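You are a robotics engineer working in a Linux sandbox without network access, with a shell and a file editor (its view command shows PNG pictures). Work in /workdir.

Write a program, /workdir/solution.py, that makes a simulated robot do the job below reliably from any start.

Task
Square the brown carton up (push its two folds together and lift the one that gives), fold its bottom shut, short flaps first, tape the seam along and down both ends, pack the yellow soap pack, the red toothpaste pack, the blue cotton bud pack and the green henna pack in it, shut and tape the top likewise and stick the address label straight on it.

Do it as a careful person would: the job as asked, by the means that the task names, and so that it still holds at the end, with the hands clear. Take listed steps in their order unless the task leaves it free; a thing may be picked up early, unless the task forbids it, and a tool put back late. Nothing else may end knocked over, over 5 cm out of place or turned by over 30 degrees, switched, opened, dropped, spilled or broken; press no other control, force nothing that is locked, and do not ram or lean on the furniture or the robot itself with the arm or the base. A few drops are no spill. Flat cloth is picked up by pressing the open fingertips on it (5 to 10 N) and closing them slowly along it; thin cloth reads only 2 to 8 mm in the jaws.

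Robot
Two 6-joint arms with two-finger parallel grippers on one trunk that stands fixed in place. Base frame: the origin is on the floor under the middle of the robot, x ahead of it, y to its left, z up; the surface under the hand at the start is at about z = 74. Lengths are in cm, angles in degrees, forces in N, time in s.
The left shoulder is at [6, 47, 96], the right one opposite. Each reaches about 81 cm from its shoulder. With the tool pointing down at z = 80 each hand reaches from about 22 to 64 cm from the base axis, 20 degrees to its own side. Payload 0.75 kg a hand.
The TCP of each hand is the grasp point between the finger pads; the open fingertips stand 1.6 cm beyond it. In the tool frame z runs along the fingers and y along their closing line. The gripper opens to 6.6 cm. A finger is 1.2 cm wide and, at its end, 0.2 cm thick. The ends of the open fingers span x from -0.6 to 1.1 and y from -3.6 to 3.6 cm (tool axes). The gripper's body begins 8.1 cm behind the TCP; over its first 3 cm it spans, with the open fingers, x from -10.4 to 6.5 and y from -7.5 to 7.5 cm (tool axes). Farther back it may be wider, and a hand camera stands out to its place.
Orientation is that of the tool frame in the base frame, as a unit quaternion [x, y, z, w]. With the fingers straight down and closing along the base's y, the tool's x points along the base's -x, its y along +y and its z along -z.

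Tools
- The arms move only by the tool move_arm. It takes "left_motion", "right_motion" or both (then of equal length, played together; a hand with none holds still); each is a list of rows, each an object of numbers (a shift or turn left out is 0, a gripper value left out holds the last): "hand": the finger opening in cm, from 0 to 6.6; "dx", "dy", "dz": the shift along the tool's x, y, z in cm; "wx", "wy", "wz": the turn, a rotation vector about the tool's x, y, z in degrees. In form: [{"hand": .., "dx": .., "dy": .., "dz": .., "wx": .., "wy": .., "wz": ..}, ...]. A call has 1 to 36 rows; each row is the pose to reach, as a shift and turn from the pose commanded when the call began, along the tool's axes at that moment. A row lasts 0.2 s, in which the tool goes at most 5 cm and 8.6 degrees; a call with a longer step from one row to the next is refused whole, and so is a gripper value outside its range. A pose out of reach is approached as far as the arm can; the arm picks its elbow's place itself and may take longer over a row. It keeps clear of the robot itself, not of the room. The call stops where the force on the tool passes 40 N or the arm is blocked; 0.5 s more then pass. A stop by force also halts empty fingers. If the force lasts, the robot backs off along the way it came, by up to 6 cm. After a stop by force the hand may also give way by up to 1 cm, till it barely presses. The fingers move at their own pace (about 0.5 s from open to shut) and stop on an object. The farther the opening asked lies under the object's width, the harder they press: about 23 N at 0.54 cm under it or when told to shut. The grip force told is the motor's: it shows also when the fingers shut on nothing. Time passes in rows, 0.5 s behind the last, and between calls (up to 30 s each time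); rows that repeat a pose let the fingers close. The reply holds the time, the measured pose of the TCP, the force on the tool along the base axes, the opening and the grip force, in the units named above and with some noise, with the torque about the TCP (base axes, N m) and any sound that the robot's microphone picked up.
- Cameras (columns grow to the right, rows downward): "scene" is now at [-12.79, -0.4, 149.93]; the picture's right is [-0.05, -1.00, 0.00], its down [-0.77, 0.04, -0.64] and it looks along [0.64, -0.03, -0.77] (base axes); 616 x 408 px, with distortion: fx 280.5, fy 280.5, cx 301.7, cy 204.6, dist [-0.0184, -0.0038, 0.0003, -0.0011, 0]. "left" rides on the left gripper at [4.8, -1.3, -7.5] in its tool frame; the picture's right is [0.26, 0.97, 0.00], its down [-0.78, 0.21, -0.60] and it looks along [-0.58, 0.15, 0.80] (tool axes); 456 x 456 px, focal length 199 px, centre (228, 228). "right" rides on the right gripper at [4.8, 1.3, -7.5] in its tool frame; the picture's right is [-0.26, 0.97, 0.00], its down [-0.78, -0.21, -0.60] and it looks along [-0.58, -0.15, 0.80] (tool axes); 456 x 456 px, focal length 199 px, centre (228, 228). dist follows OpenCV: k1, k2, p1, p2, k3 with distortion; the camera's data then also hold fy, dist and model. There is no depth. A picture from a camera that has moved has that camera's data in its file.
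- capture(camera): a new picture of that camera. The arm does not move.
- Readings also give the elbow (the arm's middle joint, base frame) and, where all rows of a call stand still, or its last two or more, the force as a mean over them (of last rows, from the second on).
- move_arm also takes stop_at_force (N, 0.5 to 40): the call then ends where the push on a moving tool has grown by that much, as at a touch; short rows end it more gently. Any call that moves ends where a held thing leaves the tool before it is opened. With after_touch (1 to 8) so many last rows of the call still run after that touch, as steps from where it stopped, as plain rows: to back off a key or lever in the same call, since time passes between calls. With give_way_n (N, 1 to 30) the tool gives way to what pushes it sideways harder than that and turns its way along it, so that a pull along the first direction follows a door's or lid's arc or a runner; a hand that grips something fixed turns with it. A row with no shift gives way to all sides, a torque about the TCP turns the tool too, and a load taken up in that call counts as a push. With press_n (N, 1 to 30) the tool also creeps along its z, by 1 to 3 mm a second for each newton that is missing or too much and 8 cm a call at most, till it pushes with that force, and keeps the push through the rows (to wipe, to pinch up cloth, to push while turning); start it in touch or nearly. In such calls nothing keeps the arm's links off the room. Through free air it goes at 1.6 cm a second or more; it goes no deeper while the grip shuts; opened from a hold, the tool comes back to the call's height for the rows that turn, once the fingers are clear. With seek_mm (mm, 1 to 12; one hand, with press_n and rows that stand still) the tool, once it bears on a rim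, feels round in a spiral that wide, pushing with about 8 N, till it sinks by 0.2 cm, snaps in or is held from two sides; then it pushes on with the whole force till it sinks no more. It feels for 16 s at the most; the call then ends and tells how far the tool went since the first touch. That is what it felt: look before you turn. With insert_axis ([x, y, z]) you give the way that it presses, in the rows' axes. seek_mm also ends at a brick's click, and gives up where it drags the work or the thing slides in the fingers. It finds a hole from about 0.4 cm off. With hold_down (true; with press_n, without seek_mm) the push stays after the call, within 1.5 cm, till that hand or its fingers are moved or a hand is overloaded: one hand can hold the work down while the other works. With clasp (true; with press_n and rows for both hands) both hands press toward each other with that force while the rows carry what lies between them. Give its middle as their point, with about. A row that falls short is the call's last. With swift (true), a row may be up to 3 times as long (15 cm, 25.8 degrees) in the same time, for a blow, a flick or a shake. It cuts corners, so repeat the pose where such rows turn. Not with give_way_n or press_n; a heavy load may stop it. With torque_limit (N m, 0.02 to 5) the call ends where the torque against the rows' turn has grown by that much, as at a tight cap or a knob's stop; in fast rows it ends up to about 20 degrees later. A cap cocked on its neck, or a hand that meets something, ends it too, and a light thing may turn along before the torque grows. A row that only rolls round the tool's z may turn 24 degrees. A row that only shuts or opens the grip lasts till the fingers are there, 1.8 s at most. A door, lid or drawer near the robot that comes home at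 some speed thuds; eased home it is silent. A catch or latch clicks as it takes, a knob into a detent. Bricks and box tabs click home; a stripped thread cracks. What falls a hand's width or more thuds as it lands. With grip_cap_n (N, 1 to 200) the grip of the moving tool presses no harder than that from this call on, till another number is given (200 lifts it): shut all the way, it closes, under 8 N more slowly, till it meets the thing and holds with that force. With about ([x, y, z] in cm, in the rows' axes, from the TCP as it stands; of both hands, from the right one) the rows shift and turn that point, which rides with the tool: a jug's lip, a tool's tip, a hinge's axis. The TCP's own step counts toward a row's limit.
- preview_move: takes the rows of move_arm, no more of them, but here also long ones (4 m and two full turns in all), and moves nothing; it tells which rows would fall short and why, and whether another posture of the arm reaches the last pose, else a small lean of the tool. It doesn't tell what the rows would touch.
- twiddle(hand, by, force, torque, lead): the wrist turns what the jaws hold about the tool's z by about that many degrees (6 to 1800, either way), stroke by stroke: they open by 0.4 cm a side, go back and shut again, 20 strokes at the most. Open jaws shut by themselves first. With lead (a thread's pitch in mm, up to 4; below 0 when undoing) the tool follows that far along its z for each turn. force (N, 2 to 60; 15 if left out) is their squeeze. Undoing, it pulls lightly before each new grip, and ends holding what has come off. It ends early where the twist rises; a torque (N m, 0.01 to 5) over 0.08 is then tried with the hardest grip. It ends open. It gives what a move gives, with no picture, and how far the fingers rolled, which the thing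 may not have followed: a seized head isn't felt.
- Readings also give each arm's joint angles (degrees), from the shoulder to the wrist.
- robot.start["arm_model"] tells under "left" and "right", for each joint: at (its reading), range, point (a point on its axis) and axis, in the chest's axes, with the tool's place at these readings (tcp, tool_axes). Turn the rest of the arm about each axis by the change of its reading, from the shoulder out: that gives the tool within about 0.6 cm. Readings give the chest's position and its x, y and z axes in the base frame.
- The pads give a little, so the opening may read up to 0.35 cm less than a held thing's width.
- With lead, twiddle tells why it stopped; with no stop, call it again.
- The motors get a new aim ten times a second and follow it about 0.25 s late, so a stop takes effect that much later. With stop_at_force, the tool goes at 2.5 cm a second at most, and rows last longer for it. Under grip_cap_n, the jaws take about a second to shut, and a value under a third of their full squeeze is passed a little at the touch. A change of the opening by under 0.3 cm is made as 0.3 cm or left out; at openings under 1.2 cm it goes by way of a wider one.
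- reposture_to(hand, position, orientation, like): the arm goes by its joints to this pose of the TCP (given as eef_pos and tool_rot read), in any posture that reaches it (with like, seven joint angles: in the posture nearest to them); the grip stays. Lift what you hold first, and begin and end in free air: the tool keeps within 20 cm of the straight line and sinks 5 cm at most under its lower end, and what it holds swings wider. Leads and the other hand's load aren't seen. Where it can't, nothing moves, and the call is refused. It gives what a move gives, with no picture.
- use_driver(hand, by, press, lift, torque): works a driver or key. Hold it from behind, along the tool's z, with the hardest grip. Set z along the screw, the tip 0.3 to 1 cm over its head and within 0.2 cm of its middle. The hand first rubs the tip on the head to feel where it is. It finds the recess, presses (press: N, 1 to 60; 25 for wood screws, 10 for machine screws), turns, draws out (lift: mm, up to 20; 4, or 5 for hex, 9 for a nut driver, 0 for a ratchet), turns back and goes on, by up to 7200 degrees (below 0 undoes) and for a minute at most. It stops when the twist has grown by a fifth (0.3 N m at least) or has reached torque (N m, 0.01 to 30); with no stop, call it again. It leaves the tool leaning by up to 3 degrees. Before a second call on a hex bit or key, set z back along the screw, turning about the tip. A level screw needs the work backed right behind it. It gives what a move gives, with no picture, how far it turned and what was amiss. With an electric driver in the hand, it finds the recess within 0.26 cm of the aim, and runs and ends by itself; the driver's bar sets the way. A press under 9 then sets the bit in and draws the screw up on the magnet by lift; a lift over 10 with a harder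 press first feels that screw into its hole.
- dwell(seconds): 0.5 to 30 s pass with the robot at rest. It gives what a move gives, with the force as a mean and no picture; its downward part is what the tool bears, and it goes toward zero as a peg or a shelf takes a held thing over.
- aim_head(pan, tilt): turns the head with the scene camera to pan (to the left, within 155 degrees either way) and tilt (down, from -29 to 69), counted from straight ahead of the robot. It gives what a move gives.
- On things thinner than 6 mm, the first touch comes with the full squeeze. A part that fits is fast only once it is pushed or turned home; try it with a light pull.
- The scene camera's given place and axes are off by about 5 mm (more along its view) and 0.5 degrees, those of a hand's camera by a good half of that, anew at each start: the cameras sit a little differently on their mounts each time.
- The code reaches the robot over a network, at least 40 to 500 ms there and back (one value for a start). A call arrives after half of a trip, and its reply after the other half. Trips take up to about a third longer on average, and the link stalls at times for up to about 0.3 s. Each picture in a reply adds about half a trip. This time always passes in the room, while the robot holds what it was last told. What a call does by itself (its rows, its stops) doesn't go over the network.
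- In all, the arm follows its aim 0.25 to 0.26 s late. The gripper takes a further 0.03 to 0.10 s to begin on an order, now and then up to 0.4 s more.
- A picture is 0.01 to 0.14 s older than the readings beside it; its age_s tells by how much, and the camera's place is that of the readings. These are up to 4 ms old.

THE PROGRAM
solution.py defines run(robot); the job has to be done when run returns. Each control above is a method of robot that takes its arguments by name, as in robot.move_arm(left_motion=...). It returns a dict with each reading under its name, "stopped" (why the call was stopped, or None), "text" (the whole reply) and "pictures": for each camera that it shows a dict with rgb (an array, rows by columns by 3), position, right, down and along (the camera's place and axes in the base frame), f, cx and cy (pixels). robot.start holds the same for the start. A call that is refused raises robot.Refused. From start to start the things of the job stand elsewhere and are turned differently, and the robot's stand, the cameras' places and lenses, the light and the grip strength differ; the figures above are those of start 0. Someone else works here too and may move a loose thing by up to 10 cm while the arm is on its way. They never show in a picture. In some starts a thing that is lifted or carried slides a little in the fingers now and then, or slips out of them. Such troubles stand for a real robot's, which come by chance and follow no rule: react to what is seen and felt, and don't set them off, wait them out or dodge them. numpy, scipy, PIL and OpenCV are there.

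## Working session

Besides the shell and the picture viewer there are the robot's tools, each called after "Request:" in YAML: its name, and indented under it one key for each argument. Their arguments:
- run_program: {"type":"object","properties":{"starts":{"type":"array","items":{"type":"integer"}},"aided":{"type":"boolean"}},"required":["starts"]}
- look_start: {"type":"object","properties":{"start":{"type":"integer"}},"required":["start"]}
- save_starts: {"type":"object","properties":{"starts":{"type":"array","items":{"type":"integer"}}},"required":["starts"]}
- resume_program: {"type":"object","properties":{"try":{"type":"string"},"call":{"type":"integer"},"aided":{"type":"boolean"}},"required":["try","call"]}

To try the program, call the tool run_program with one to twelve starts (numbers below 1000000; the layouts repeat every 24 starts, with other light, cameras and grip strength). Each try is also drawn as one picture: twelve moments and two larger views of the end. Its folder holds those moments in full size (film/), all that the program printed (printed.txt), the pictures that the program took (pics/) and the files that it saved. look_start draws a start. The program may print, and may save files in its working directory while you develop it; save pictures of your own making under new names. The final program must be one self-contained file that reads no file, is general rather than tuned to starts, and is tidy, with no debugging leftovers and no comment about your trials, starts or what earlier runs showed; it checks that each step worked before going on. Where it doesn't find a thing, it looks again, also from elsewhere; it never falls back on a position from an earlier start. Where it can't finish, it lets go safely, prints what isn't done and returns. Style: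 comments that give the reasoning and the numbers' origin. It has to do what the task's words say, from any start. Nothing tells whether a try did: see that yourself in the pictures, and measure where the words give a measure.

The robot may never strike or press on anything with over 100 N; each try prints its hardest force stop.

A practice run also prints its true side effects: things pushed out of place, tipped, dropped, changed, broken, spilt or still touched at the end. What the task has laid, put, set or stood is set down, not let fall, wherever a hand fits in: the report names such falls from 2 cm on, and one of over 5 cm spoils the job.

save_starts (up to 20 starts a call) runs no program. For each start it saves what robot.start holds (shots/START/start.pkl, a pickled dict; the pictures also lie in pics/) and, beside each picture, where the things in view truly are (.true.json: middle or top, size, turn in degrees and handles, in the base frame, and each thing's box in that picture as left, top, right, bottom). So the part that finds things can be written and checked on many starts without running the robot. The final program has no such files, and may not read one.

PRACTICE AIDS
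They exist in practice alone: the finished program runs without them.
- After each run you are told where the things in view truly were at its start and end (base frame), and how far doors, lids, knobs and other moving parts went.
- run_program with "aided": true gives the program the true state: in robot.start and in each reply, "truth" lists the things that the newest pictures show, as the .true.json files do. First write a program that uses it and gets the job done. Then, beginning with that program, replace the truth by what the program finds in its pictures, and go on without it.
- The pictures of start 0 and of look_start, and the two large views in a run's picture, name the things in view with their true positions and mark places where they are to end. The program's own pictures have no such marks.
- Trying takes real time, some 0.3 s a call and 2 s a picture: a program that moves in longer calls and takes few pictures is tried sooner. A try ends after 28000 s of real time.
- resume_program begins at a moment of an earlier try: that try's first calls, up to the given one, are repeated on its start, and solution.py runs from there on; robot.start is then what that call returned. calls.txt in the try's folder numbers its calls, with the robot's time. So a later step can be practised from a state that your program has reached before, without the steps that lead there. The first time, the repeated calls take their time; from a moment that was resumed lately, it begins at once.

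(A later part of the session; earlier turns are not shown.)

```bash
cd /workdir && sed -n 701,940p src/job.py; cat exp/g1.py; cat src/dev.py
```

```text
        self.aside, down = 0.0, -5 * UP - u
        way = [roller(-13, -5, 111), roller(0, 1, 80), roller(11, 1, 35), roller(13, -4, 25)]
        self.travel(then=dict(right=way), right=roller(-15.5, 6, 86))
        self.tape_far_wall()
        self.go(step=0.7, right=[roller(-END, 1.5, 106, -2 * u), roller(-12.4, 3, 102), roller(-10.3, 2.7, 96)])
        self.go(step=0.7, right=[roller(-9.5, 1.4, 92, -5 * UP), roller(1.5, 1.4, 80, down)])
        self.go(step=2, left=self.off("left", 2.5 * UP, 3 * UP - 3 * u + 12 * n))
        self.travel(left=side_hold(9, 3, 0))
        self.go(step=1, left=[side_hold(5.2, 1.5, 0), side_hold(5.2, 0, press - 6)])
        self.follow_gun(down)
        self.go(step=0.8, right=[roller(6, 1.4, 60, down), roller(10, 1.5, 36, down)])
        self.go(step=1, left=[side_hold(5.2, 1, 0), side_hold(1.5, 1, 0), side_hold(1.5, 0, press)])
        self.follow_gun(down)
        self.tape_near_wall()
        # The tape parts at the blade once the gun has drawn some 8 cm of it free.
        self.arms.go(step=1, right=[roller(14, -4, 40), roller(17, -3, 58)])

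    def tape(self):
        def step(attempt):
            self.shut()
            self.shift_to(self.tape_place)
            # Bottom up, the carton stands on two flaps, which sway from about 20 N on.
            press = 17 if self.box.stance == INVERTED else 22
            self.hold_flaps(press)
            self.take_gun()
            self.lay_strip(press)
            self.arms.go(step=2, right=self.roller_at(17, 8, 60))
            self.go(step=2, left=self.off("left", 3 * UP, 7 * UP + 8 * self.box.n))
            self.park("left")
            self.put_gun_back()
            self.look()
        self.attempts("taping", lambda: self.eyes.taped(self.box), step, tries=4)

    # ------------------------------------------------------------ filling

    def turn_over(self):
        """Clasps the long walls and turns the carton end over end: the right hand rolls, the left is the pivot."""
        def step(attempt):
            start, goal = self.box, Carton(UPRIGHT, **self.pack_place)

            def hands(k, force, gap=0.0, lift=0.0):
                box = start.between(goal, k)
                rolled = turn(box.n, 180 * (k - 1))
                clear = max((RIM_LONG + FLAP) * cos(180 * k), -(RIM_LONG + CARD) * cos(180 * k)) + 11.35 * sin(180 * k)
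                c = vec(box.x, box.y, TABLE + clear + lift) + rolled @ UP
                return dict(left=self.touch("left", c + (8.25 + gap) * box.n, aim(box.yaw - 64, 32), -force * box.n, 0),
                            right=self.touch("right", c - (8.25 + gap) * box.n, turn(box.n, 10) @ rolled @ aim(box.yaw + 90, 28 * (2 * k - 1)),
                                             force * box.n, 6.6))
            way = together([hands(k, 10, lift=3.5) for k in np.linspace(0, 1, 16)] + [hands(1, 10, lift=2)])
            self.travel(then=way, **hands(0, 0, 3.5, 8))
            self.confirm()
            self.go(**hands(0, 0, 2.5))
            self.go(step=1, **hands(0, 10))
            self.turned = goal
            # The clasp creeps under the carton's weight, so the turn is done in 4 s.
            self.go(step=4, swing=14, options=dict(swift=True), **way)
            self.go(step=0.7, **hands(1, 10))
            self.go(step=1, **hands(1, 0, 3))
            self.go(**hands(1, 0, 5, 14))
            self.park()
            self.look(goal)
        self.attempts("turning the carton over", lambda: self.box.stance == UPRIGHT, step)

    def spread_long_flaps(self):
        """Bends both long flaps outward, since the hand is as wide as the carton."""
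        def step(attempt):
            box = self.box

            def hands(angle, radius, gap, push=0.0):
                poses = {}
                for side, which in OWN_FLAP.items():
                    point, normal = box.on_flap(which, angle or np.clip(box.flaps[which], 0, 25), radius)
                    force = push * crease_torque(-angle, 0) / radius
                    R = aim(box.yaw - 90 * SIDE[side], 68, 90)
                    if side == "left":
                        R = turn(box.n, -15) @ R
                    poses[side] = self.touch(side, point - (CARD + gap) * normal, R, force * normal, 0)
                return poses
            way = together([hands(*how) for how in ((0, 5, 2.8), (0, 5, 1.5, 1), (-30, 5, 0.5, 0.7), (-55, 5, 0, 0.7), (-95, 5, 0, 0.7))])
            self.travel(then=way, **hands(0, 11, 3))
            self.confirm()
            self.go(step=1, **way)
            self.go(step=1.5, **together([hands(-70, 6, 1), hands(-50, 8, 2), hands(-15, 13, 1)]))
            self.park()
            self.look(box.but(flaps=(0, 0, -48, -48)), LEFT, RIGHT)
        self.attempts("spreading the flaps", lambda: max(self.box.flaps[2:]) < -30, step)

    def take_pack(self, name):
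        def hand(place, height):
            centre, yaw, size = place
            grip = centre + (size[2] / 2 - 0.5) * UP
            return grip + height * UP, within_reach("left", [grip + 16 * UP], aim(yaw, 82), heading(yaw + 90), most=20), 6.6

        for _ in range(3):
            place = self.approach("left", name, partial(self.eyes.pack, name), hand)
            self.go(step=1, left=hand(place, 0))
            self.jaws("left", 0, 4)
            # A pack that has fallen may lie on its side.
            if min(abs(self.arms.opening("left") - across) for across in place[2][1:]) < 0.5:
                self.arms.loaded, self.pack_home = True, self.arms.cmd["left"]
                self.go(left=self.shifted("left", 16.5 * UP))
                return place
            self.jaws("left", 6.6)
            self.go(left=hand(place, 12))
            self.park("left")
        raise Trouble(f"the {name} can't be gripped")

    def put_pack_back(self):
        p, R = self.pack_home
        self.go(left=[self.shifted("left", (96 - self.arms.cmd["left"][0][2]) * UP), (p + 17 * UP, R), (p + 3 * UP, R)])
        self.arms.go(step=1, left=(p, R))
        self.arms.loaded, self.pack_home = False, None
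        self.jaws("left", 6.6)
        self.go(left=(p + 12 * UP, R))

    def pack(self, name, aside, floor):
        """Two packs side by side and two on top of them, all lengthwise and toward the near end, so that
        the far flap can swing down past them."""
        def step(attempt):
            self.shift_to(self.pack_place)
            self.spread_long_flaps()
            if attempt:
                # The pack may have slipped out of the fingers over the carton.
                R = aim(self.box.yaw, 82)
                self.travel(left=(level(self.box.centre + 22 * self.box.n) + 98 * UP, R, 6))
                self.go(left=(level(self.box.centre - 3 * self.box.u) + 96 * UP, R))
                if look_inside():
                    return
            _, yaw, (_, _, height) = self.take_pack(name)
            box, width = self.look(), self.arms.opening("left")
            # The hand leans toward the carton's middle, so that the outer finger's knuckle clears the wall.
            R = turn(box.u, math.copysign(10, aside)) @ turn(UP, box.yaw - yaw) @ self.arms.cmd["left"][1]
            place = box.centre - 2.3 * box.u + aside * box.n + (floor + height - 0.5 - RIM_SHORT) * UP
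            above = lambda z: (place - (z - place[2]) * vec(*(R[:2, 2] * 0.3), -1), R)
            # In between the short flaps, which reach as high as the hand can carry the pack.
            self.go(left=[(level(box.centre - box.u + 14 * box.n) + 95.5 * UP, R), above(94)])
            self.confirm()
            self.go(step=1.5, left=above(88))
            self.settle("left")
            self.go(step=1, left=(place, R))
            self.arms.loaded, self.pack_home = False, None
            self.jaws("left", width + 0.8)
            self.go(step=2, left=above(95))
            look_inside()

        def look_inside():
            nonlocal packed
            packed = self.eyes.packed(name, self.box, TABLE + floor + 3)
            self.go(left=self.shifted("left", vec(0, 22, 3)))
            self.park("left")
            return packed
        packed = False
        self.attempts(f"packing the {name}", lambda: packed, step)

    def fill(self):
        for name, aside, floor in zip(PACKS, (2.7, -3.0, 2.9, -3.0), (0.1, 0.1, 3.3, 3.3)):
            self.pack(name, aside, floor)
        self.look()

    # ------------------------------------------------------------ the label

    def take_label(self):
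        """Pinches the end that overhangs the feeder, and peels the label off upward."""
        def hand(before, height, grip):
            point = centre - before * heading(yaw) + height * UP
            # Close to the shoulder, the wrist clears the robot's body only if the hand is steeper.
            return self.touch("right", point, aim(yaw, np.clip(20 + 2.4 * (39.5 - point[0]), 20, 44), 90), grip=grip)

        centre, yaw = self.find("right", "label", self.eyes.label)
        self.arms.repost("right", arm_postures("right", *hand(8, 9, 6.6)[:2])[0][1])
        self.go(hold=2, right=hand(8, 8, 6.6))
        # The hand's camera tells the place better, the scene camera the direction.
        close = self.eyes.label("right", (centre, yaw))
        if not close or math.dist(close[0], centre) > 2.2:
            raise Trouble("the label is not where it was seen")
        centre = close[0]
        self.go(right=hand(8, 0, 3))
        self.settle("right")
        self.go(step=1, right=hand(4, 0, 3))
        self.jaws("right", 0, 4)
        self.go(step=0.7, right=[hand(4 + back, up, 0) for back, up in ((1, 2), (2.5, 5), (3, 9))])

    def label(self):
        """Lays the label along the seam on the right flap. It hangs from the fingers at 30 degrees, so its
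        far end touches first, and the left hand holds that end while the right one lets go."""
        def step(attempt):
            nonlocal held
            on_the_way = vec(42, -35, 98), aim(0, 20, 90)
            if held:
                self.arms.repost("right", arm_postures("right", *on_the_way)[0][1])
            else:
                self.shift_to(self.label_place)
                self.take_label()
            box, held = self.box, True
            place = box.top - 3.1 * box.n - 3.6 * box.u
            hand = lambda up: self.touch("right", place + up * (UP + 0.13 * box.u), aim(box.yaw, 14, 90))
            self.go(step=2, right=[on_the_way, hand(9)])
            self.confirm()
            held = self.eyes.held_label(self.where("right"), box)
            if not held:
                raise Trouble("the label is not in the hand")
            self.go(step=0.7, right=hand(0.7))
            dab = lambda along, aside, lift, force=0: self.touch("left", box.top + along * box.u + aside * box.n + lift * UP,
                                                                 aim(box.yaw - 60, 45), -force * UP, 0)
            self.travel(left=dab(4.5, -2.3, 6))
            self.go(step=1, left=dab(4.5, -2.3, 0, 6))
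            self.jaws("right", 1)
            held = False
            # The label's glue holds the lower finger until it has drawn back by 4 cm.
            self.go(step=0.7, right=[self.shifted("right", -4.5 * box.u), self.shifted("right", -7 * box.u + 5 * UP)])
            self.go(right=[self.shifted("right", 10 * UP), self.shifted("right", 10 * UP + vec(12, -28, 0))])
            self.go(step=1, left=dab(4.5, -2.3, 3))
            for along in (2, -1, -4):
                self.go(step=1.5, left=[dab(along, -3.2, 2.5), dab(along, -3.2, 0, 5), dab(along, -3.2, 2.5)])
            self.go(left=self.shifted("left", 8 * UP))
            self.park("left")
            self.confirm()
        held = False
        self.attempts("sticking the label on", lambda: self.eyes.label_on(self.box), step)
        if abs(self.eyes.label_on(self.box)[1] - self.box.yaw) > 7:
            raise Trouble("the label is not straight")

    def steps(self):
        return [("finding the carton", self.survey),
                ("squaring the carton up", self.square_up),
                ("standing it bottom up", self.stand_up),
                ("folding the bottom's short flaps", self.fold_bottom_short_flaps),
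                ("shutting and taping the bottom", self.tape),
                ("turning it over", self.turn_over),
                ("packing", self.fill),
                ("shutting and taping the top", self.tape),
                ("sticking the label on", self.label)]

_take=Job.take_gun
def tg(job):
    t=next((t for t in job.robot.truth if t['name']=='red tape gun'),None)
    return t and (np.round(t['centre'],1),t['yaw'])
def take_gun(self):
    def hand(centre, yaw, height, grip):
        return centre + turn(UP, yaw) @ (GUN_GRIP - vec(3, 0, 0)) + height * UP, aim(yaw, 90), grip
    for dx,dy,dw in BAD:
        lying=self.eyes.gun('scene'); print('\nhome',tg(self),end=' ')
        goal=lying[0]+vec(dx,dy,0),lying[1]+dw
        self.travel(right=hand(*lying, 12, 6.6)); self.go(step=1.5, right=hand(*lying, 0, 6.6)); self.jaws("right", 0, 4)
        self.go(step=0.7, swing=3, right=hand(*goal, 0, 0)); self.jaws("right", 5); self.go(right=hand(*goal, 12, 5)); self.park("right")
        self.eyes.gun('scene'); print('bad',tg(self),end=' ')
        self.gun_home=lying
        self.lay_gun_ready(); self.eyes.gun('scene'); print('ready',tg(self),end=' ')
        _take(self); print('roller',self.roller,end=' '); self.put_gun_back()
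    _take(self)
Job.take_gun=take_gun
BAD=[(-4,-3,14),(-3,1,-12),(-1,-3,25)]

# ======== development only
import pickle, sys, zlib
np.set_printoptions(precision=1, suppress=True, linewidth=200)
def azimuth(v): return math.degrees(math.atan2(v[1], v[0]))
FULL={"soap":"yellow soap pack","toothpaste":"red toothpaste pack","cotton buds":"blue cotton bud pack","henna":"green henna pack"}
def fmt(b): return f"{b.stance[:3]} {b.x:.1f},{b.y:.1f} y{b.yaw:.0f} c{b.corner:.0f} f{'/'.join(f'{a:.0f}' for a in b.flaps)}"
def true_carton(truth,expected):
    T={t['name'][13:]:t for t in truth if t['name'].startswith('brown carton')}
    th=next(((180-T[n]['now'] if n[0]=='b' else T[n]['now']) for n in ('left wall','right wall','back wall') if n in T),None)
    seen=th is not None
    if not seen: th=expected.corner if expected.stance==LYING else 90
    w=vec(cos(th),0,sin(th)); U=vec(1,0,0); V=vec(0,1,0); P=[];Q=[]
    for n,t in T.items():
        k=n.split()
        if k[-1:]!=['flap']: continue
        m={'left':-11*U,'right':11*U,'front':-7.5*w,'back':7.5*w}[k[0]]; e=(4.8 if k[0] in('front','back') else 4.42)*(1 if k[1]=='top' else -1)
        out={'left':vec(-sin(th),0,cos(th)),'right':vec(sin(th),0,-cos(th)),'front':vec(0,0,-1),'back':vec(0,0,1)}[k[0]]
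        ax=np.cross(V*np.sign(e),-out); p=m+e*V+0.175*out
        P+=[p+5*ax,p-5*ax]; Q+=[vec(*t['pivot'])+5*vec(*t['axis']),vec(*t['pivot'])-5*vec(*t['axis'])]
    if '' in T and 'inside' in T:
        c=vec(*T['']['centre']); d=vec(*T['inside']['top'])-c; h=heading(T['']['yaw'])
        if len(P)>=4:
            M=Rot.align_vectors(np.array(Q)-np.mean(Q,0),np.array(P)-np.mean(P,0))[0].as_matrix(); h=h*np.sign(h@M[:,0])
        elif np.cross(h,d)[2]*0+(np.cross(UP,h)@d if d[2]<6 else -np.cross(UP,h)@d)*(1 if d[2]>0 else -1)<0: h=-h
        m=-7.5*w-vec(0,0,.175); P+=[m,m+vec(0,-4.2,7.65)]; Q+=[c,c+d]
        if len(P)<6: P+=[m+8*U,m-8*U]; Q+=[c+8*h,c-8*h]
    if len(P)<4:
        if 'back wall' in T and 'left wall' in T and th<5:
            a,b_=vec(*T['left wall']['centre']),vec(*T['back wall']['centre']); u=unit(level(b_-a)); m=a+3.5*u
            b=Carton(LYING,m[0],m[1],azimuth(u),th); b.tilt=0; b.unseen=''; return b
        return None
    P=np.array(P);Q=np.array(Q); R=Rot.align_vectors(Q-Q.mean(0),P-P.mean(0))[0].as_matrix(); c=Q.mean(0)-R@P.mean(0)
    u,v,n=R.T
    if abs(v[2])<0.5:
        m=c-7.5*R@w; b=Carton(LYING,m[0],m[1],azimuth(u),th); b.tilt=math.degrees(math.acos(min(1,n[2]))); b.unseen='' if seen else 'c'; return b
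    s=1 if wrap(azimuth(u)-expected.yaw)**2<90**2 else -1
    end='top' if v[2]>0 else 'bottom'; L=np.cross(UP,s*u)@n>0
    order=(('left','right') if s>0 else ('right','left'))+(('back','front') if L else ('front','back'))
    fl=[T[f'{o} {end} flap']['now'] if f'{o} {end} flap' in T else e for o,e in zip(order,expected.flaps)]
    a=R@w; k=(azimuth(a)-azimuth(s*u))%180
    b=Carton(UPRIGHT if v[2]>0 else INVERTED,c[0],c[1],expected.yaw+wrap(azimuth(s*u)-expected.yaw),k,fl); b.tilt=math.degrees(math.acos(min(1,abs(v[2])))); b.z=c[2]
    b.unseen=('' if seen else 'c')+''.join(str(i) for i,o in enumerate(order) if f'{o} {end} flap' not in T)
    return b
def true_gun(g,R):
    c=vec(*g['centre']); h=vec(*g['handles'][0])
    G=Rot.align_vectors([unit(c-h),-R[:,1]],[unit([9.4,1.7,0]),[0,1,0]],weights=[100,1])[0].as_matrix()
    return c+G@ROLLER,G
def ang(r): return ' '.join(f"{''.join(w[0] for w in t['name'].split()[2:])}{t['now']:.0f}" for t in sorted(r.get('truth',[]),key=lambda t:t['name']) if 'now' in t and (abs(t['now'])>1) and t['name'].split()[2:] not in (['back','wall'],['right','wall']))
def rel(job,side):
    b=true_carton(job.arms.last['truth'],job.box); d=job.where(side)-b.centre
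    return vec(d@b.u,d@b.n,d[2]-4.8),job.arms.pose(side)[0]-job.arms.cmd[side][0]
class Spy(Eyes):
    def T(s): return {t['name']:t for t in s.arms.robot.truth}
    def off(s,n,r,k=0):
        t=s.T().get(n)
        if r is None: print(f'   {n}: NONE')
        elif t and (np.linalg.norm(r[0]-t['centre'])>1.6 or abs(wrap(r[1]-t['yaw']-k,180))>s.tol or VERB): print(f"   {n[:9]} off {r[0]-t['centre']} {wrap(r[1]-t['yaw']-k,180):.0f}")
        return r
    tol=4
    def calibrate(s,shots,box):
        f=Eyes0.calibrate(s,shots,box); print(f'cal {f:.2f}',end=' '); return f
    def carton(s,expected,*a):
        b=Eyes0.carton(s,expected,*a); t=true_carton(s.T().values(),b) if s.T() else None; o=''
        if t: 
            d=np.r_[b.x-t.x,b.y-t.y]; bad=t.stance!=b.stance or np.abs(d).max()>1.2 or abs(b.yaw-t.yaw)>2.5 or abs(b.corner-t.corner)>4 or (b.stance!=LYING and np.abs(np.minimum(b.flaps,92)-np.minimum(t.flaps,92)).max()>12) or t.tilt>2.5
            o=f' TRUE {fmt(t)} t{t.tilt:.0f}' if bad else f' {d}'
        if not QUIET or 'TRUE' in o: print('  ',fmt(b)+o)
        return b
    def still_there(s,box):
        r=Eyes0.still_there(s,box); t=true_carton(s.T().values(),box) if s.T() else None
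        if t and r!=t.near(box,1.5,4): print('   still_there',r,'TRUE',fmt(t))
        return r
    def pack(s,name,cam,near=None): s.tol=4 if near else 16; return s.off(FULL[name],Eyes0.pack(s,name,cam,near))
    def gun(s,cam,near=None): s.tol=3; return s.off('red tape gun',Eyes0.gun(s,cam,near))
    def label(s,cam,near=None): s.tol=3; return s.off('address label',Eyes0.label(s,cam,near),90)
    def taped(s,box):
        r=Eyes0.taped(s,box)
        if min(box.flaps[2:])>80:
            v=s.latest; w=np.array([box.top-(LENGTH/2+CARD)*box.u-d*UP for d in np.arange(0.5,7,.5)])
            print('tail',''.join('#' if a>.5 else '.' for a in sample(v.evidence(tape=1,yellow=1),v.pixels(w[:,None]+np.arange(-1,1.1,.5)[:,None]*box.n)).mean(1)),int(r),end=' ')
        return r
    def label_on(s,box):
        r=Eyes0.label_on(s,box)
        if r and not hasattr(s,'told'): s.told=1; print('label',np.round([(r[0]-box.top)@box.u,(r[0]-box.top)@box.n,r[1]-box.yaw],1))
        return r
    def held_gun(s,*a):
        r=Eyes0.held_gun(s,*a)
        if r is None: print('   gun not in hand')
        elif VERB: print('   roller',r[0])
        return r
Eyes0=Eyes; Eyes=Spy
class Log:
    def __init__(s,robot): s.r=robot; s.start=robot.start; s.Refused=robot.Refused; s.log=[]; s.job=None; s.memo=None; s.truth=[]
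    def __getattr__(s,n):
        f=getattr(s.r,n)
        def g(**k):
            before=dict(s.job.arms.cmd) if s.job else None
            r=f(**k); s.truth=r.get('truth',[])
            e={a:b for a,b in r.items() if a not in('pictures','text')}
            fr=sys._getframe(1); st=[]
            while fr: st.append((fr.f_code.co_name,fr.f_lineno)); fr=fr.f_back
            e.update(bias=dict(s.job.arms.bias) if s.job else None,offset=dict(s.job.arms.offset) if s.job else None,error=getattr(s.job.eyes,'error',None) if s.job else None,white=dict(getattr(s.job.eyes,'white',{})) if s.job else None,call=n,args=k,cmd0=before,memo=s.memo,stack=st[:9]); s.memo=None
            if n=='capture':
                e['pic']=dict(r['pictures'][k['camera']]); e['cmd0']=before
                if not FAKE: e['pic']['rgb']=cv2.imencode('.png',e['pic']['rgb'])[1].tobytes()
                fr=sys._getframe(1)
                while fr:
                    if 'expected' in fr.f_locals and fr.f_locals['expected'] is not None: b=fr.f_locals['expected']; e['expected']=(b.stance,b.x,b.y,b.yaw,b.corner,b.flaps); break
                    fr=fr.f_back
            if r.get('heard') and VERB: print(f"{BASE+len(s.log)+1}:"+''.join(w.strip()[0] for w in str(r['heard']).split(',')),end=' ')
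            s.log.append(e)
            return r
        return g
QUIET=True; FAKE=False; VERB=False; BASE=0; FIRST=0; LAST=99; STATE=None
def enc(v):
    if isinstance(v,Carton): return ('C',v.stance,float(v.x),float(v.y),float(v.yaw),float(v.corner),tuple(map(float,v.flaps)))
    if isinstance(v,np.ndarray): return ('B',v.shape,zlib.compress(np.packbits(v).tobytes())) if v.dtype==bool else ('A',v.tolist())
    if isinstance(v,dict): return ('D',{k:enc(x) for k,x in v.items()})
    if isinstance(v,(tuple,list)): return ('T',[enc(x) for x in v])
    return ('V',v.item() if isinstance(v,np.generic) else v)
def dec(v):
    if v[0]=='B': return np.unpackbits(np.frombuffer(zlib.decompress(v[2]),np.uint8))[:v[1][0]*v[1][1]].reshape(v[1])>0
    return Carton(*v[1:]) if v[0]=='C' else np.array(v[1]) if v[0]=='A' else {k:dec(x) for k,x in v[1].items()} if v[0]=='D' else tuple(dec(x) for x in v[1]) if v[0]=='T' else v[1]
def run(robot):
    L=Log(robot)
    if STATE: Eyes.__init__=lambda s,arms: setattr(s,'arms',arms)
    job=Job(L); L.job=job
    if STATE:
        S=dec(STATE); job.arms.cmd=S.pop('cmd'); job.arms.sent=dict(job.arms.cmd); job.arms.__dict__.update(S.pop('arms',{})); job.eyes.__dict__.update(S.pop('eyes')); job.__dict__.update(S); open('base.txt','w').write(str(BASE))
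    try:
        for i,(name,f) in enumerate(job.steps()):
            if i<FIRST: continue
            if i>FIRST or i==0:
                if i:
                    S={k:v for k,v in job.__dict__.items() if k not in('robot','arms','eyes')}; S['cmd']=job.arms.cmd; S['arms']={k:getattr(job.arms,k) for k in('sent','bias','drag','offset')}
                    S['eyes']={k:v for k,v in job.eyes.__dict__.items() if k not in ('arms','latest')}
                    L.memo=(i,enc(S)); job.arms.last=L.dwell(seconds=0.5)
            if i>LAST: break
            if STATE and i==FIRST: job.look()
            print(f"#{i}@{BASE+len(L.log)}",end=' ')
            f()
        print('DONE')
    except Trouble as t: print('FAILED',str(t)[:200])
    except Exception as t:
        import traceback; print(''.join(traceback.format_tb(t.__traceback__)[-2:]),repr(t)[:300])
    finally:
        if not FAKE: pickle.dump(L.log,open('log.pkl','wb'))
```

```bash
cd /workdir && cat src/eyes.py
```

```text
# ---------------------------------------------------------------- seeing

# Colours against the table's white, as measured in the pictures: log red/green, log green/blue, their
# spread, and the least and greatest brightness.
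PALETTE = {"white": (0, 0, 0.05, 0.36, 9), "dark": (-0.03, -0.04, 0.08, 0, 0.33),
           "card": (0.2, 0.29, 0.045, 0.12, 0.7), "board": (0.09, 0.23, 0.035, 0.4, 9),
           "tape": (0.4, 0.72, 0.1, 0.12, 9), "red": (0.95, 0.08, 0.22, 0.08, 9),
           "yellow": (0.15, 0.88, 0.12, 0.25, 9), "cream": (0.1, 0.52, 0.07, 0.3, 9),
           "green": (-0.5, 0.5, 0.2, 0.1, 9), "blue": (-0.45, -0.3, 0.16, 0.36, 9), "navy": (-0.35, -0.55, 0.14, 0, 0.38)}


class View:
    """A picture and its camera. white: the table's colour in that camera; found here if not given."""

    def __init__(self, picture, white=None):
        self.origin = vec(*picture["position"])
        self.axes = np.array([picture[k] for k in ("right", "down", "along")], float).T
        self.focal = vec(picture["f"], picture.get("fy", picture["f"]))
        self.middle = vec(picture["cx"], picture["cy"])
        self.dist = vec(*picture.get("dist", (0,) * 5))
        rgb = cv2.GaussianBlur(np.asarray(picture["rgb"], np.float32), (0, 0), 0.7)
        if white is None:
            table = sample(rgb, self.pixels(np.mgrid[36:66, -28:22, TABLE:TABLE + 1].reshape(3, -1).T))
            least = table.min(1)
            white = np.median(table[least >= np.percentile(least[least > 0], 88)], axis=0)
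        self.white = white
        self.rgb = rgb / np.float32(white)
        self.bright = self.rgb.mean(2)
        r, g, b = np.log(self.rgb + 0.02).transpose(2, 0, 1)
        grain = (0.012 / (self.rgb[..., 1] + 0.02)) ** 2
        odds = {}
        for name, (rg, gb, spread, least, most) in PALETTE.items():
            outside = np.maximum(0, np.maximum(least - self.bright, self.bright - most))
            variance = spread ** 2 + grain
            odds[name] = np.exp(-((r - g - rg) ** 2 + (g - b - gb) ** 2) / (2 * variance) - (outside / 0.05) ** 2) / variance
        total = sum(odds.values()) + 0.01
        self.share = {name: (odd / total).astype(np.float32) for name, odd in odds.items()}

    def pixels(self, points):
        local = (points - self.origin) @ self.axes
        flat = local[..., :2] / np.maximum(local[..., 2:], 0.5)
        k1, k2, p1, p2, _ = self.dist
        r2 = np.minimum((flat ** 2).sum(-1, keepdims=True), 3)
        slant = p1 * flat[..., 1:] + p2 * flat[..., :1]
        return (flat * (1 + k1 * r2 + k2 * r2 ** 2 + 2 * slant) + r2 * vec(p2, p1)) * self.focal + self.middle

    def on_level(self, pixel, z):
        """Roughly the point at the height z that a pixel shows."""
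        ray = self.axes @ np.r_[(pixel - self.middle) / self.focal, 1]
        return self.origin + ray * (z - self.origin[2]) / ray[2]

    def moved(self, origin, axes):
        other = copy.copy(self)
        other.origin, other.axes = origin, axes
        return other

    def evidence(self, **weights):
        return sum(np.float32(weight) * self.share[name] for name, weight in weights.items())


def sample(image, pixels):
    at = np.float32(pixels).reshape(len(pixels), -1, 2)
    return cv2.remap(image, at, None, cv2.INTER_LINEAR).reshape(pixels.shape[:-1] + image.shape[2:])


def climb(score, start, steps, rounds=2):
    """The values near start with the highest score. steps: how far off each may well be."""
    best, steps = vec(*start), vec(*steps)
    for k in range(rounds):
        corners = np.vstack([np.zeros(len(best)), np.eye(len(best)) * (-0.5) ** k])
        found = minimize(lambda z: -score(best + z * steps), corners[0], method="Nelder-Mead",
                         options=dict(initial_simplex=corners, xatol=0.02, fatol=1e9, maxfev=70 * len(best)))
        best = best + found.x * steps
    return best


class Window:
    """The part of a view round some points, enlarged so that a fraction of a pixel counts."""

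    def __init__(self, view, points, margin, zoom, *maps):
        self.view, self.zoom = view, zoom
        at, size = view.pixels(points.reshape(-1, 3)), view.bright.shape[::-1]
        self.low = np.clip(at.min(0) - margin, 0, np.subtract(size, 4)).astype(int)
        (x0, y0), (x1, y1) = self.low, np.clip(at.max(0) + margin, self.low + 4, size).astype(int)
        self.maps = [cv2.resize(image[y0:y1, x0:x1], None, fx=zoom, fy=zoom) for image in maps]

    def paint(self, parts, numbers=None):
        """Which of the convex parts, each given by its corners, covers each pixel; later ones lie on top."""
        canvas = np.zeros(self.maps[0].shape, np.uint8)
        for corners, number in zip(parts, numbers or [1] * len(parts)):
            at = (self.view.pixels(corners) - self.low + 0.5) * self.zoom - 0.5
            cv2.fillConvexPoly(canvas, cv2.convexHull(np.int32(at * 16)), number, shift=4)
        return canvas

    def score(self, parts, numbers=None):
        """The evidence under the parts, in pixels of the picture. A part's number tells its map, from 1 on."""
        canvas = self.paint(parts, numbers)
        return sum(cv2.mean(image, mask)[0] * cv2.countNonZero(mask) for image, mask in
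                   ((image, np.uint8(canvas == k + 1)) for k, image in enumerate(self.maps))) / self.zoom ** 2


def outline(view, parts, inside, reach, spacing=6):
    """Looks for the true outline of convex parts within reach pixels of where they are thought to be. Gives
    points on the parts' outline, where each is seen, and the outline's normal there. inside: a map that
    is 1 on the thing, -1 on what may lie round it and 0 on what may hide it."""
    points, normals = [], []
    for corners in parts:
        at = view.pixels(corners)
        ring = cv2.convexHull(np.float32(at), returnPoints=False)[:, 0]
        for a, b in zip(ring, np.roll(ring, -1)):
            n = min(round(np.linalg.norm(at[b] - at[a]) / spacing), 100)
            points += [corners[a] + (corners[b] - corners[a]) * (k + 0.5) / n for k in range(n)]
            normals += [unit((at[b] - at[a])[::-1] * (1, -1)) for _ in range(n)]
    points, normals = np.reshape(points, (-1, 3)), np.reshape(normals, (-1, 2))
    at = view.pixels(points)
    window = Window(view, points, 9999, 2, inside)
    beyond = sample(window.paint(parts), 2 * (at + 1.2 * normals) + 0.5) == 0
    steps = np.arange(-reach - 3, reach + 3.1, 0.5)
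    lines = at[:, None] + steps[:, None] * normals[:, None]
    colour, belongs = sample(view.rgb, lines), sample(inside, lines)
    # Each place on a line is judged by the colours 2 px to either side, and then set on the steepest change.
    clear = np.minimum(belongs[:, :-8], -belongs[:, 8:])
    slope = np.linalg.norm(colour[:, 5:-3] - colour[:, 3:-5], axis=2)
    merit = (clear > 0.4) * slope * np.exp(-0.5 * (steps[4:-4] / reach) ** 2)
    best = merit[:, 2:-2].argmax(1)[:, None] + np.arange(5)
    weights = np.take_along_axis(slope, best, 1) ** 3 + 1e-12
    shift = (steps[4:-4][best] * weights).sum(1) / weights.sum(1)
    found = beyond & (merit[:, 2:-2].max(1) > 0)
    return points[found], (at + shift[:, None] * normals)[found], normals[found]


class CartonFinder:
    """Fits the carton's panels to a scene picture: they must cover what has the card's colour, and their
    visible edges must lie on steps in brightness."""

    # Of each wall and its two flaps; an edge that two panels share counts half for each.
    SHARES = np.tile([0.5, 0.5, 0.5, 0.5] + 2 * [0.5, 1, 1, 1], 4)[:, None]

    def __init__(self, view, clutter=None, dark=-0.3):
        self.view = view
        # The card's inner face has the colour of the packs' board, so it counts once the board is known as clutter.
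        self.card = view.evidence(card=1, white=-1, board=-0.3 if clutter is None else 1, dark=dark)
        if clutter is not None:
            self.card[clutter] = np.minimum(self.card[clutter], 0)
        shade = np.log(view.bright + 0.03)
        self.slope = np.dstack([cv2.Sobel(shade, -1, *way) / 8 for way in ((1, 0), (0, 1))])

    def edges(self, panels):
        corner, a, b = panels.transpose(1, 0, 2)
        starts, runs = np.stack([corner, corner + b, corner, corner + a], 1), np.stack([a, a, b, b], 1)
        points = (starts[:, :, None] + runs[:, :, None] * np.linspace(0.05, 0.95, 12)[:, None]).reshape(-1, 3)
        # A point is hidden where the ray to it passes through a panel well in front of it.
        normal = np.cross(a, b)
        inverse = np.linalg.inv(np.stack([a, b, normal / np.linalg.norm(normal, axis=1, keepdims=True)], 1))
        eye, rays = (self.view.origin - corner)[:, None] @ inverse, (points - self.view.origin) @ inverse
        way = -eye[..., 2] / rays[..., 2]
        hit = np.abs(eye[..., :2] + way[..., None] * rays[..., :2] - 0.5).max(-1) < 0.5
        seen = ~(hit & (way < 0.992)).any(0).reshape(-1, 12)
        at = self.view.pixels(points).reshape(-1, 12, 2)
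        run = (at[:, -1] - at[:, 0]) / 11
        length = np.linalg.norm(run, axis=1, keepdims=True) + 1e-6
        step = np.abs(sample(self.slope, at) @ (run[:, ::-1] * (1, -1) / length)[..., None])[..., 0]
        # The edges of a panel that is seen edge-on fall together, and must not claim the same step again.
        facing = np.repeat(np.clip(np.abs(eye[..., 2]) / 14, 0.2, 1), 4)[:, None]
        return (self.SHARES * facing * seen * length * (step / (step + 0.04) - 0.3)).sum()

    def fit(self, expected, loose=(), rough=False):
        """The carton that fits best near the expected one, and its score. loose: the flaps that may have moved."""
        window = Window(self.view, expected.corners(), 60, 1 if rough else 2, self.card)
        lying = expected.stance == LYING

        def build(values):
            x, y, yaw, corner, *flaps = values
            return expected.but(x=x, y=y, yaw=yaw, corner=np.clip(corner, 2, 135), flaps=flaps)

        def score(values, edges=4):
            box = build(values)
            # What can't be seen stays as expected.
            doubt = np.abs(np.subtract(box.flaps, expected.flaps)).sum() + (0 if lying else 4 * abs(box.corner - expected.corner))
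            return window.score(box.corners()) + (edges and edges * self.edges(box.panels())) - 0.8 * doubt

        def adjust(values, which, steps, **how):
            def changed(part):
                result = values.copy()
                result[which] = part
                return result
            return changed(climb(lambda part: score(changed(part), **how), values[which], steps, 1))

        values = vec(expected.x, expected.y, expected.yaw, expected.corner, *expected.flaps)
        values = adjust(values, [0, 1, 2], (3, 3, 10), edges=0)
        for reach in () if rough else (3, 1, 0.5):
            for k in loose:
                values = max((np.r_[values[:4 + k], angle, values[5 + k:]] for angle in (values[4 + k], *range(-75, 120, 6))), key=score)
                values = adjust(values, [4 + k], [3])
            values = adjust(values, [0, 1, 2, 3], reach * vec(0.5, 0.5, 2, 6 if lying else 1.5))
        return build(values), score(values)

    def search(self, *kinds):
        """The best fit to any of these kinds of carton, wherever it is."""
        count, _, stats, middles = cv2.connectedComponentsWithStats(np.uint8(cv2.blur(self.card, (9, 9)) > 0.3))
        # Of the card-coloured patches, the carton is the largest over the table in front of the robot.
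        places = [self.view.on_level(middle, TABLE + 3) for middle in middles]
        patches = [k for k in range(1, count) if 15 < places[k][0] < 70 and abs(places[k][1]) < 32]
        if not patches:
            raise Trouble("the carton is not to be seen")
        middle = middles[max(patches, key=lambda k: stats[k, cv2.CC_STAT_AREA])]
        guesses = []
        for kind in kinds:
            if kind.stance == LYING:
                shapes = [kind.but(corner=corner) for corner in (2, 28, 60, 90)]
            else:
                # Long flaps come to rest spread, straight up or half shut.
                rests = ((-48, -48), (-48, 0), (-48, 54), (0, -48), (-8, -8), (54, 54))
                shapes = [kind] + [kind.but(flaps=(*kind.flaps[:2], *long)) for long in rests]
                shapes += [kind.but(flaps=(kind.flaps[NEAR], 100, *long)) for long in rests if kind.flaps[FAR] < 60]
            for shape in shapes:
                for by in (0, -30, 30, -65, 65):
                    guess = shape.but(yaw=shape.yaw + by)
                    shift = self.view.on_level(middle, guess.centre[2]) - guess.centre
                    guesses.append(self.fit(guess.but(x=guess.x + shift[0], y=guess.y + shift[1]), rough=True))
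        fits = []
        for stance in {kind.stance for kind in kinds}:
            best = sorted((fit for fit in guesses if fit[0].stance == stance), key=lambda fit: -fit[1])[:5]
            fits += [self.fit(guess, () if stance == LYING else (LEFT, RIGHT, NEAR, FAR)) for guess, _ in best]
        return max(fits, key=lambda fit: fit[1])

    def misfit(self, box):
        """The share of the carton's outline that is not card, plus the card round it that it leaves out."""
        corners = box.corners()
        window = Window(self.view, corners, 15, 1, self.card)
        covered, card = window.paint(corners) > 0, window.maps[0]
        return (np.maximum(card, 0)[~covered].sum() + np.maximum(-card - 0.3, 0)[covered].sum()) / max(covered.sum(), 1)


def plan(edge, z):
    """A grid over the table at the height z, 0.3 cm fine."""
    return np.mgrid[edge - 2:edge + 48:0.3, -75:75:0.3, z:z + 1][..., 0].transpose(1, 2, 0)


def patches(view, image, z, edge, least, most):
    """The middles of a map's patches over the table, if they lie at the height z, and have an area within these limits."""
    cells = plan(edge, z)
    outlines = cv2.findContours(np.uint8(sample(image, view.pixels(cells)) > 0.5), cv2.RETR_LIST, cv2.CHAIN_APPROX_NONE)[0]
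    return [cells[points[:, 0, 1], points[:, 0, 0]].mean(0) for points in outlines if least < 0.09 * cv2.contourArea(points) < most]


def lay(view, parts, maps, centre, yaw, numbers=None, leeway=1.5):
    """Shifts and turns a thing on its level until its parts lie on their colours. Gives its middle, its
    direction, and the mean evidence under it."""
    def placed(values):
        return [part @ turn(UP, values[2]).T + vec(*values[:2], centre[2]) for part in parts]
    start = vec(*centre[:2], yaw)
    scale = view.focal[0] / np.linalg.norm(centre - view.origin)
    window = Window(view, np.concatenate(placed(start)), 4 * leeway * scale, 3 if scale < 6 else 1, *maps)
    best = climb(lambda values: window.score(placed(values), numbers), start, leeway * vec(1, 1, 7))
    area = cv2.countNonZero(window.paint(placed(best))) / window.zoom ** 2
    return vec(*best[:2], centre[2]), best[2], window.score(placed(best), numbers) / max(area, 1)


def snap(view, parts, maps, origin, axes, spread, reaches):
    """Shifts and turns a thing until its parts' outlines fit the picture. spread: how far it may well be
    off, in cm and degrees along its own axes. Gives its origin and axes, and how many outline points fit."""
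    def pose(x):
        return origin + axes @ x[:3], axes @ rotation(x[3:])

    def seen_from(x):
        p, R = pose(x)
        return view.moved((view.origin - p) @ R, R.T @ view.axes)

    def misses(x):
        return ((seen_from(x).pixels(points) - seen) * normals).sum(1)

    x = np.zeros(6)
    for reach in reaches:
        points, seen, normals = map(np.concatenate, zip(*(outline(seen_from(x), [part], image, reach) for part, image in zip(parts, maps))))
        noise = max(1, reach / 4)
        x = least_squares(lambda x: np.r_[np.arcsinh(2 * misses(x) / noise) / 2, x / spread], x, x_scale=spread, max_nfev=8).x
    return *pose(x), np.sum(np.abs(misses(x)) < 1)


class Eyes:
    def __init__(self, arms):
        self.arms = arms
        self.white = {}
        self.clutter = self.edge = None
        # How each camera truly sits against what is told of it: shift and turn, a hand's in its tool frame.
        self.error = {camera: np.zeros(6) for camera in ("scene", *SIDE)}
        self.mount = {}
        for side in SIDE:
            (p, R), picture = arms.reading(side), arms.last["pictures"][side]
            self.mount[side] = R.T @ (picture["position"] - p), R.T @ np.transpose([picture[k] for k in ("right", "down", "along")])

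    def shot(self, camera):
        """A picture with the camera's place as told, and for a hand the joint readings that go with it."""
        view = View(self.arms.picture(camera), self.white.get(camera))
        self.white[camera] = view.white
        if camera == "scene":
            return camera, view, None
        origin, axes = self.mount[camera]
        R = view.axes @ axes.T
        return camera, view, self.arms.angles(camera, (view.origin - R @ origin, R))

    def placed(self, shot, error, offset):
        camera, view, angles = shot
        shift, swing = error[camera][:3], rotation(error[camera][3:])
        if camera == "scene":
            return view.moved(view.origin + shift, swing @ view.axes)
        (p, R, _), (origin, axes) = arm_chain(camera, angles + offset[camera]), self.mount[camera]
        return view.moved(p + R @ (origin + shift), R @ swing @ axes)

    def view(self, camera="scene"):
        return self.placed(self.shot(camera), self.error, self.arms.offset)

    def calibrate(self, shots, box):
        """Finds the joints' offsets and the cameras' errors with which the flat carton's outline fits all
        the pictures at once. Returns the share of the outline that then fits to a pixel."""
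        # What each unknown may well be: the carton's place, three cameras' errors, two arms' offsets.
        spread = np.r_[2, 2, 2, [0.35] * 3, [0.35] * 3, 2 * [0.3, 0.3, 0.6, 0.3, 0.3, 0.3], 2 * [1, 0.5, 0.5, 3, 3, 3]]
        middle = box.corners().mean((0, 1))

        def unpack(x):
            return dict(zip(self.error, x[3:21].reshape(3, 6))), dict(zip(SIDE, x[21:].reshape(2, 6)))

        def views(x):
            # Moving the cameras against the carton comes to the same as moving the carton.
            back = turn(UP, -x[2])
            placed = [self.placed(shot, *unpack(x)) for shot in shots]
            return [view.moved(middle + back @ (view.origin - middle - vec(*x[:2], 0)), back @ view.axes) for view in placed]

        def misses(x):
            return np.concatenate([((view.pixels(points) - seen) * normals).sum(1) for view, (points, seen, normals) in zip(views(x), found)])

        x = np.zeros(len(spread))
        for reach in (25, 12, 5, 3):
            found = [outline(view, box.corners(), view.evidence(card=1, board=1, white=-1), reach) for view in views(x)]
            noise = max(1.5, reach / 3)
            x = least_squares(lambda x: np.r_[np.arcsinh(3 * misses(x) / noise) / 3, x / spread], x, x_scale=spread, max_nfev=6).x
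        self.error, offset = unpack(x)
        for side in SIDE:
            self.arms.correct(side, offset[side])
        return np.mean(np.abs(misses(x)) < 1)

    # ------------------------------------------------------------ the carton

    def flat_carton(self):
        """Finds the carton as it lies at first, and notes all else that has a colour as clutter."""
        view = self.view()
        finder = CartonFinder(view)
        box, _ = finder.search(Carton(LYING, 40, 0, -90, corner=2))
        own = Window(view, box.centre, 9999, 1, view.bright).paint(box.corners())
        coloured = np.uint8(view.evidence(white=1, dark=1) < 0.5)
        self.clutter = cv2.dilate(coloured, np.ones((5, 5))) > cv2.dilate(own, np.ones((7, 7)))
        return box

    def carton(self, expected, loose=(), *others):
        """The carton, as expected or, if that fits badly, anywhere and perhaps like one of the others."""
        self.latest = self.view()
        finder = CartonFinder(self.latest, self.clutter)
        # Upright and open, or bottom up and shut, it has nearly the same outline, so both are always tried.
        fit = finder.fit(expected, loose)
        fit = max([fit] + [finder.fit(other.but(x=at.x, y=at.y, yaw=at.yaw), loose) for other in others for at in (other, fit[0])],
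                  key=lambda fit: fit[1])
        if finder.misfit(fit[0]) > 0.045:
            wider = finder.search(expected, *others)
            if wider[1] > fit[1] + 100:
                fit = wider
        return fit[0]

    def still_there(self, box):
        """The hands are in the picture, so only a clearly better fit elsewhere counts as a move."""
        self.latest = self.view()
        finder = CartonFinder(self.latest, self.clutter, dark=0)
        found, _ = finder.fit(box, rough=True)
        window = Window(self.latest, box.corners(), 60, 1, finder.card)
        return found.near(box, 0.8, 3) or window.score(found.corners()) < window.score(box.corners()) + 200

    def taped(self, box):
        """Whether the last look at the carton showed tape all along its seam and down its near wall. Tape
        raises log red/blue over the card's beside it by 0.7, but by only 0.3 where it mirrors the table."""
        def redness(middle, way, *across):
            points = middle + np.multiply.outer((-1, 0, 1), way)[:, None] + np.multiply.outer(across, box.n)
            red, _, blue = sample(self.latest.rgb, self.latest.pixels(points)).mean((0, 1)) + 0.02
            return math.log(red / blue)

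        places = [(box.top + along * box.u, box.u, 0.35) for along in range(-9, 10, 3)]
        places.append((box.top - (LENGTH / 2 + CARD) * box.u - 2 * UP, UP / 2, 0.15))
        return all(redness(middle, way, -1, -0.5, 0, 0.5, 1) > redness(middle, way, -6, -5, 5, 6) + least for middle, way, least in places)

    def table_edge(self):
        """Where the bright table top begins, ahead of the robot."""
        view = self.view()
        xs, ys = np.arange(18, 50, 0.25), np.arange(-30, 25)
        at = view.pixels(np.stack(np.broadcast_arrays(xs, ys[:, None], TABLE), 2))
        bright = sample(view.bright * view.share["white"], at)
        # Its front face shows about half as bright.
        top = cv2.erode(np.uint8(bright > 0.7), np.ones((1, 5)), anchor=(0, 0))
        first = xs[top.argmax(1)][top.any(1)]
        if not len(first):
            raise Trouble("the table is not to be seen")
        self.edge = np.percentile(first, 30)
        return self.edge

    # ------------------------------------------------------------ the other things

    def pack(self, name, camera, near=None):
        """A pack's middle, direction and size as it lies, anywhere or near an earlier sighting."""
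        *size, colour = PACKS[name]
        view = self.view(camera)
        # From close by, the yellow pack's shaded sides look orange.
        own = view.evidence(yellow=1, cream=1, tape=0.6 if near else 0) if colour == "yellow" else view.share[colour]
        # Its white band and the glare on its gloss tell nothing, as the table is white too.
        others = {other[3]: 0.5 for other in PACKS.values() if other[3] != colour}
        image = own - view.evidence(board=1, card=0.7, white=0.05, **others) * (view.bright < 0.85)
        if near:
            guesses = [near]
        else:
            top = size[0] * size[1]
            whole = cv2.morphologyEx(own, cv2.MORPH_CLOSE, np.ones((4, 4)))
            guesses = [(middle - 0.8 * UP, yaw, size) for middle in patches(view, whole, BOARD + size[2] / 2 + 0.8, self.edge, 0.6 * top, 2.8 * top)
                       for yaw in (0, 60, 120) if middle[1] > -25]
        fits = [(*lay(view, [block(0, *size)], [image], centre, yaw), size) for centre, yaw, size in guesses]
        centre, yaw, fit, size = max(fits, key=lambda fit: fit[2], default=(0, 0, 0, 0))
        return (centre, yaw if near else wrap(yaw + 30, 180) - 30, size) if fit > 0.2 else None

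    def packed(self, name, box, z):
        """Whether the left hand's camera sees the pack's colour inside the carton, at about the height z."""
        view = self.view("left")
        inside = np.mgrid[-LENGTH / 2:LENGTH / 2:0.25, -WIDTH / 2:WIDTH / 2:0.25].transpose(1, 2, 0) @ (box.u, box.n)
        return sample(view.share[PACKS[name][3]], view.pixels(vec(box.x, box.y, z) + inside)).sum() * 0.25 ** 2 > 3

    def gun(self, camera, near=None):
        """The lying tape gun's middle and direction, anywhere or near an earlier sighting."""
        view = self.view(camera)
        plain = view.evidence(white=1, dark=0.5, card=0.5, board=0.5)
        maps = view.evidence(tape=1, yellow=1) - plain - view.share["red"], view.share["red"] - plain - view.share["tape"]
        guesses = [near] if near else [(hub - 2.4 * UP - turn(UP, yaw) @ ROLL.mean(0), yaw) for yaw in range(-90, 91, 45)
                                       for hub in patches(view, view.share["red"], BOARD + GUN_HALF + 2.4, self.edge, 15, 60) if hub[1] < 5]
        centre, yaw, fit = max((lay(view, [ROLL, HUB, HANDLE], maps, *guess, [1, 2, 2]) for guess in guesses),
                               key=lambda fit: fit[2], default=(0, 0, 0))
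        return (centre, yaw) if fit > 0.5 else None

    def held_gun(self, roller, axes):
        """The roller's place and the gun's axes in the right hand's frame, from about these; None if it is gone."""
        camera, view, _ = self.shot("right")
        origin, mount = self.mount[camera]
        view = view.moved(origin + self.error[camera][:3], rotation(self.error[camera][3:]) @ mount)
        red, roll = view.share["red"], view.evidence(tape=1, yellow=1, card=1)
        maps = view.evidence(tape=1, yellow=1, red=1, card=0.5, white=-1), red - roll, red - roll - view.evidence(white=1, dark=1)
        origin, axes, count = snap(view, (ROLL, HUB, HANDLE), maps, roller - axes @ ROLLER, axes,
                                   vec(1, 1, 1, 8, 5, 5), (45, 30, 20, 10, 5, 3))
        return (origin + axes @ ROLLER, axes) if count > 70 else None

    def label(self, camera, near=None):
        """The label's middle and direction on its feeder, anywhere or near an earlier sighting."""
        view = self.view(camera)
        paper = np.clip((view.bright - 0.35) / 0.25, 0, 1) * view.share["white"]
        # Unlike the white table, the label has its feeder's dark rim all round it.
        sizes, maps = (np.add(LABEL, 1.4), LABEL), [2 - 4 * paper, 2 * paper - 1]
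        if not near:
            cells = plan(self.edge, FEEDER)[:, :200]
            around = np.mgrid[-9:9.1:0.3, -9:9.1:0.3].transpose(1, 2, 0)
            found = []
            for yaw in range(-35, 36, 7):
                outer, inner = ((np.abs(around @ turn(UP, yaw)[:2, :2]) < np.divide(size, 2)).all(2) for size in sizes)
                match = sum(cv2.filter2D(sample(image, view.pixels(cells)), -1, np.float32(part))
                            for image, part in zip(maps, (outer & ~inner, inner)))
                found.append((match.max(), cells.reshape(-1, 3)[match.argmax()], yaw))
            near = max(found, key=lambda place: place[0])[1:]
        centre, yaw, fit = lay(view, [block(0, *size, 0) for size in sizes], maps, *near, [1, 2], leeway=0.7)
        return (centre, yaw) if fit > 0.7 else None

    def paper_over(self, box):
        """Where the last picture of the carton shows paper before its top; past its edge the table would pass for that."""
        view = self.latest
        paper = view.evidence(white=1, card=-1, tape=-1, board=-1) * (view.bright > 0.3)
        return paper * Window(view, box.top, 9999, 1, paper).paint([box.top + block(0, LENGTH, WIDTH, 0) @ turn(UP, box.yaw).T])

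    def held_label(self, tip, box):
        """Whether the label hangs from that fingertip over the carton."""
        hanging = block(0, *LABEL, 0) @ turn([0, 1, 0], 30).T
        return lay(self.latest, [hanging], [self.paper_over(box)], tip + 3.8 * box.u - 2.2 * UP, box.yaw, leeway=0.7)[2] > 0.3

    def label_on(self, box):
        """The label's middle and direction on the carton."""
        centre, yaw, fit = lay(self.latest, [block(0, *LABEL, 0)], [self.paper_over(box)], box.top - 3 * box.n, box.yaw)
        return (centre, yaw) if fit > 0.4 else None
```

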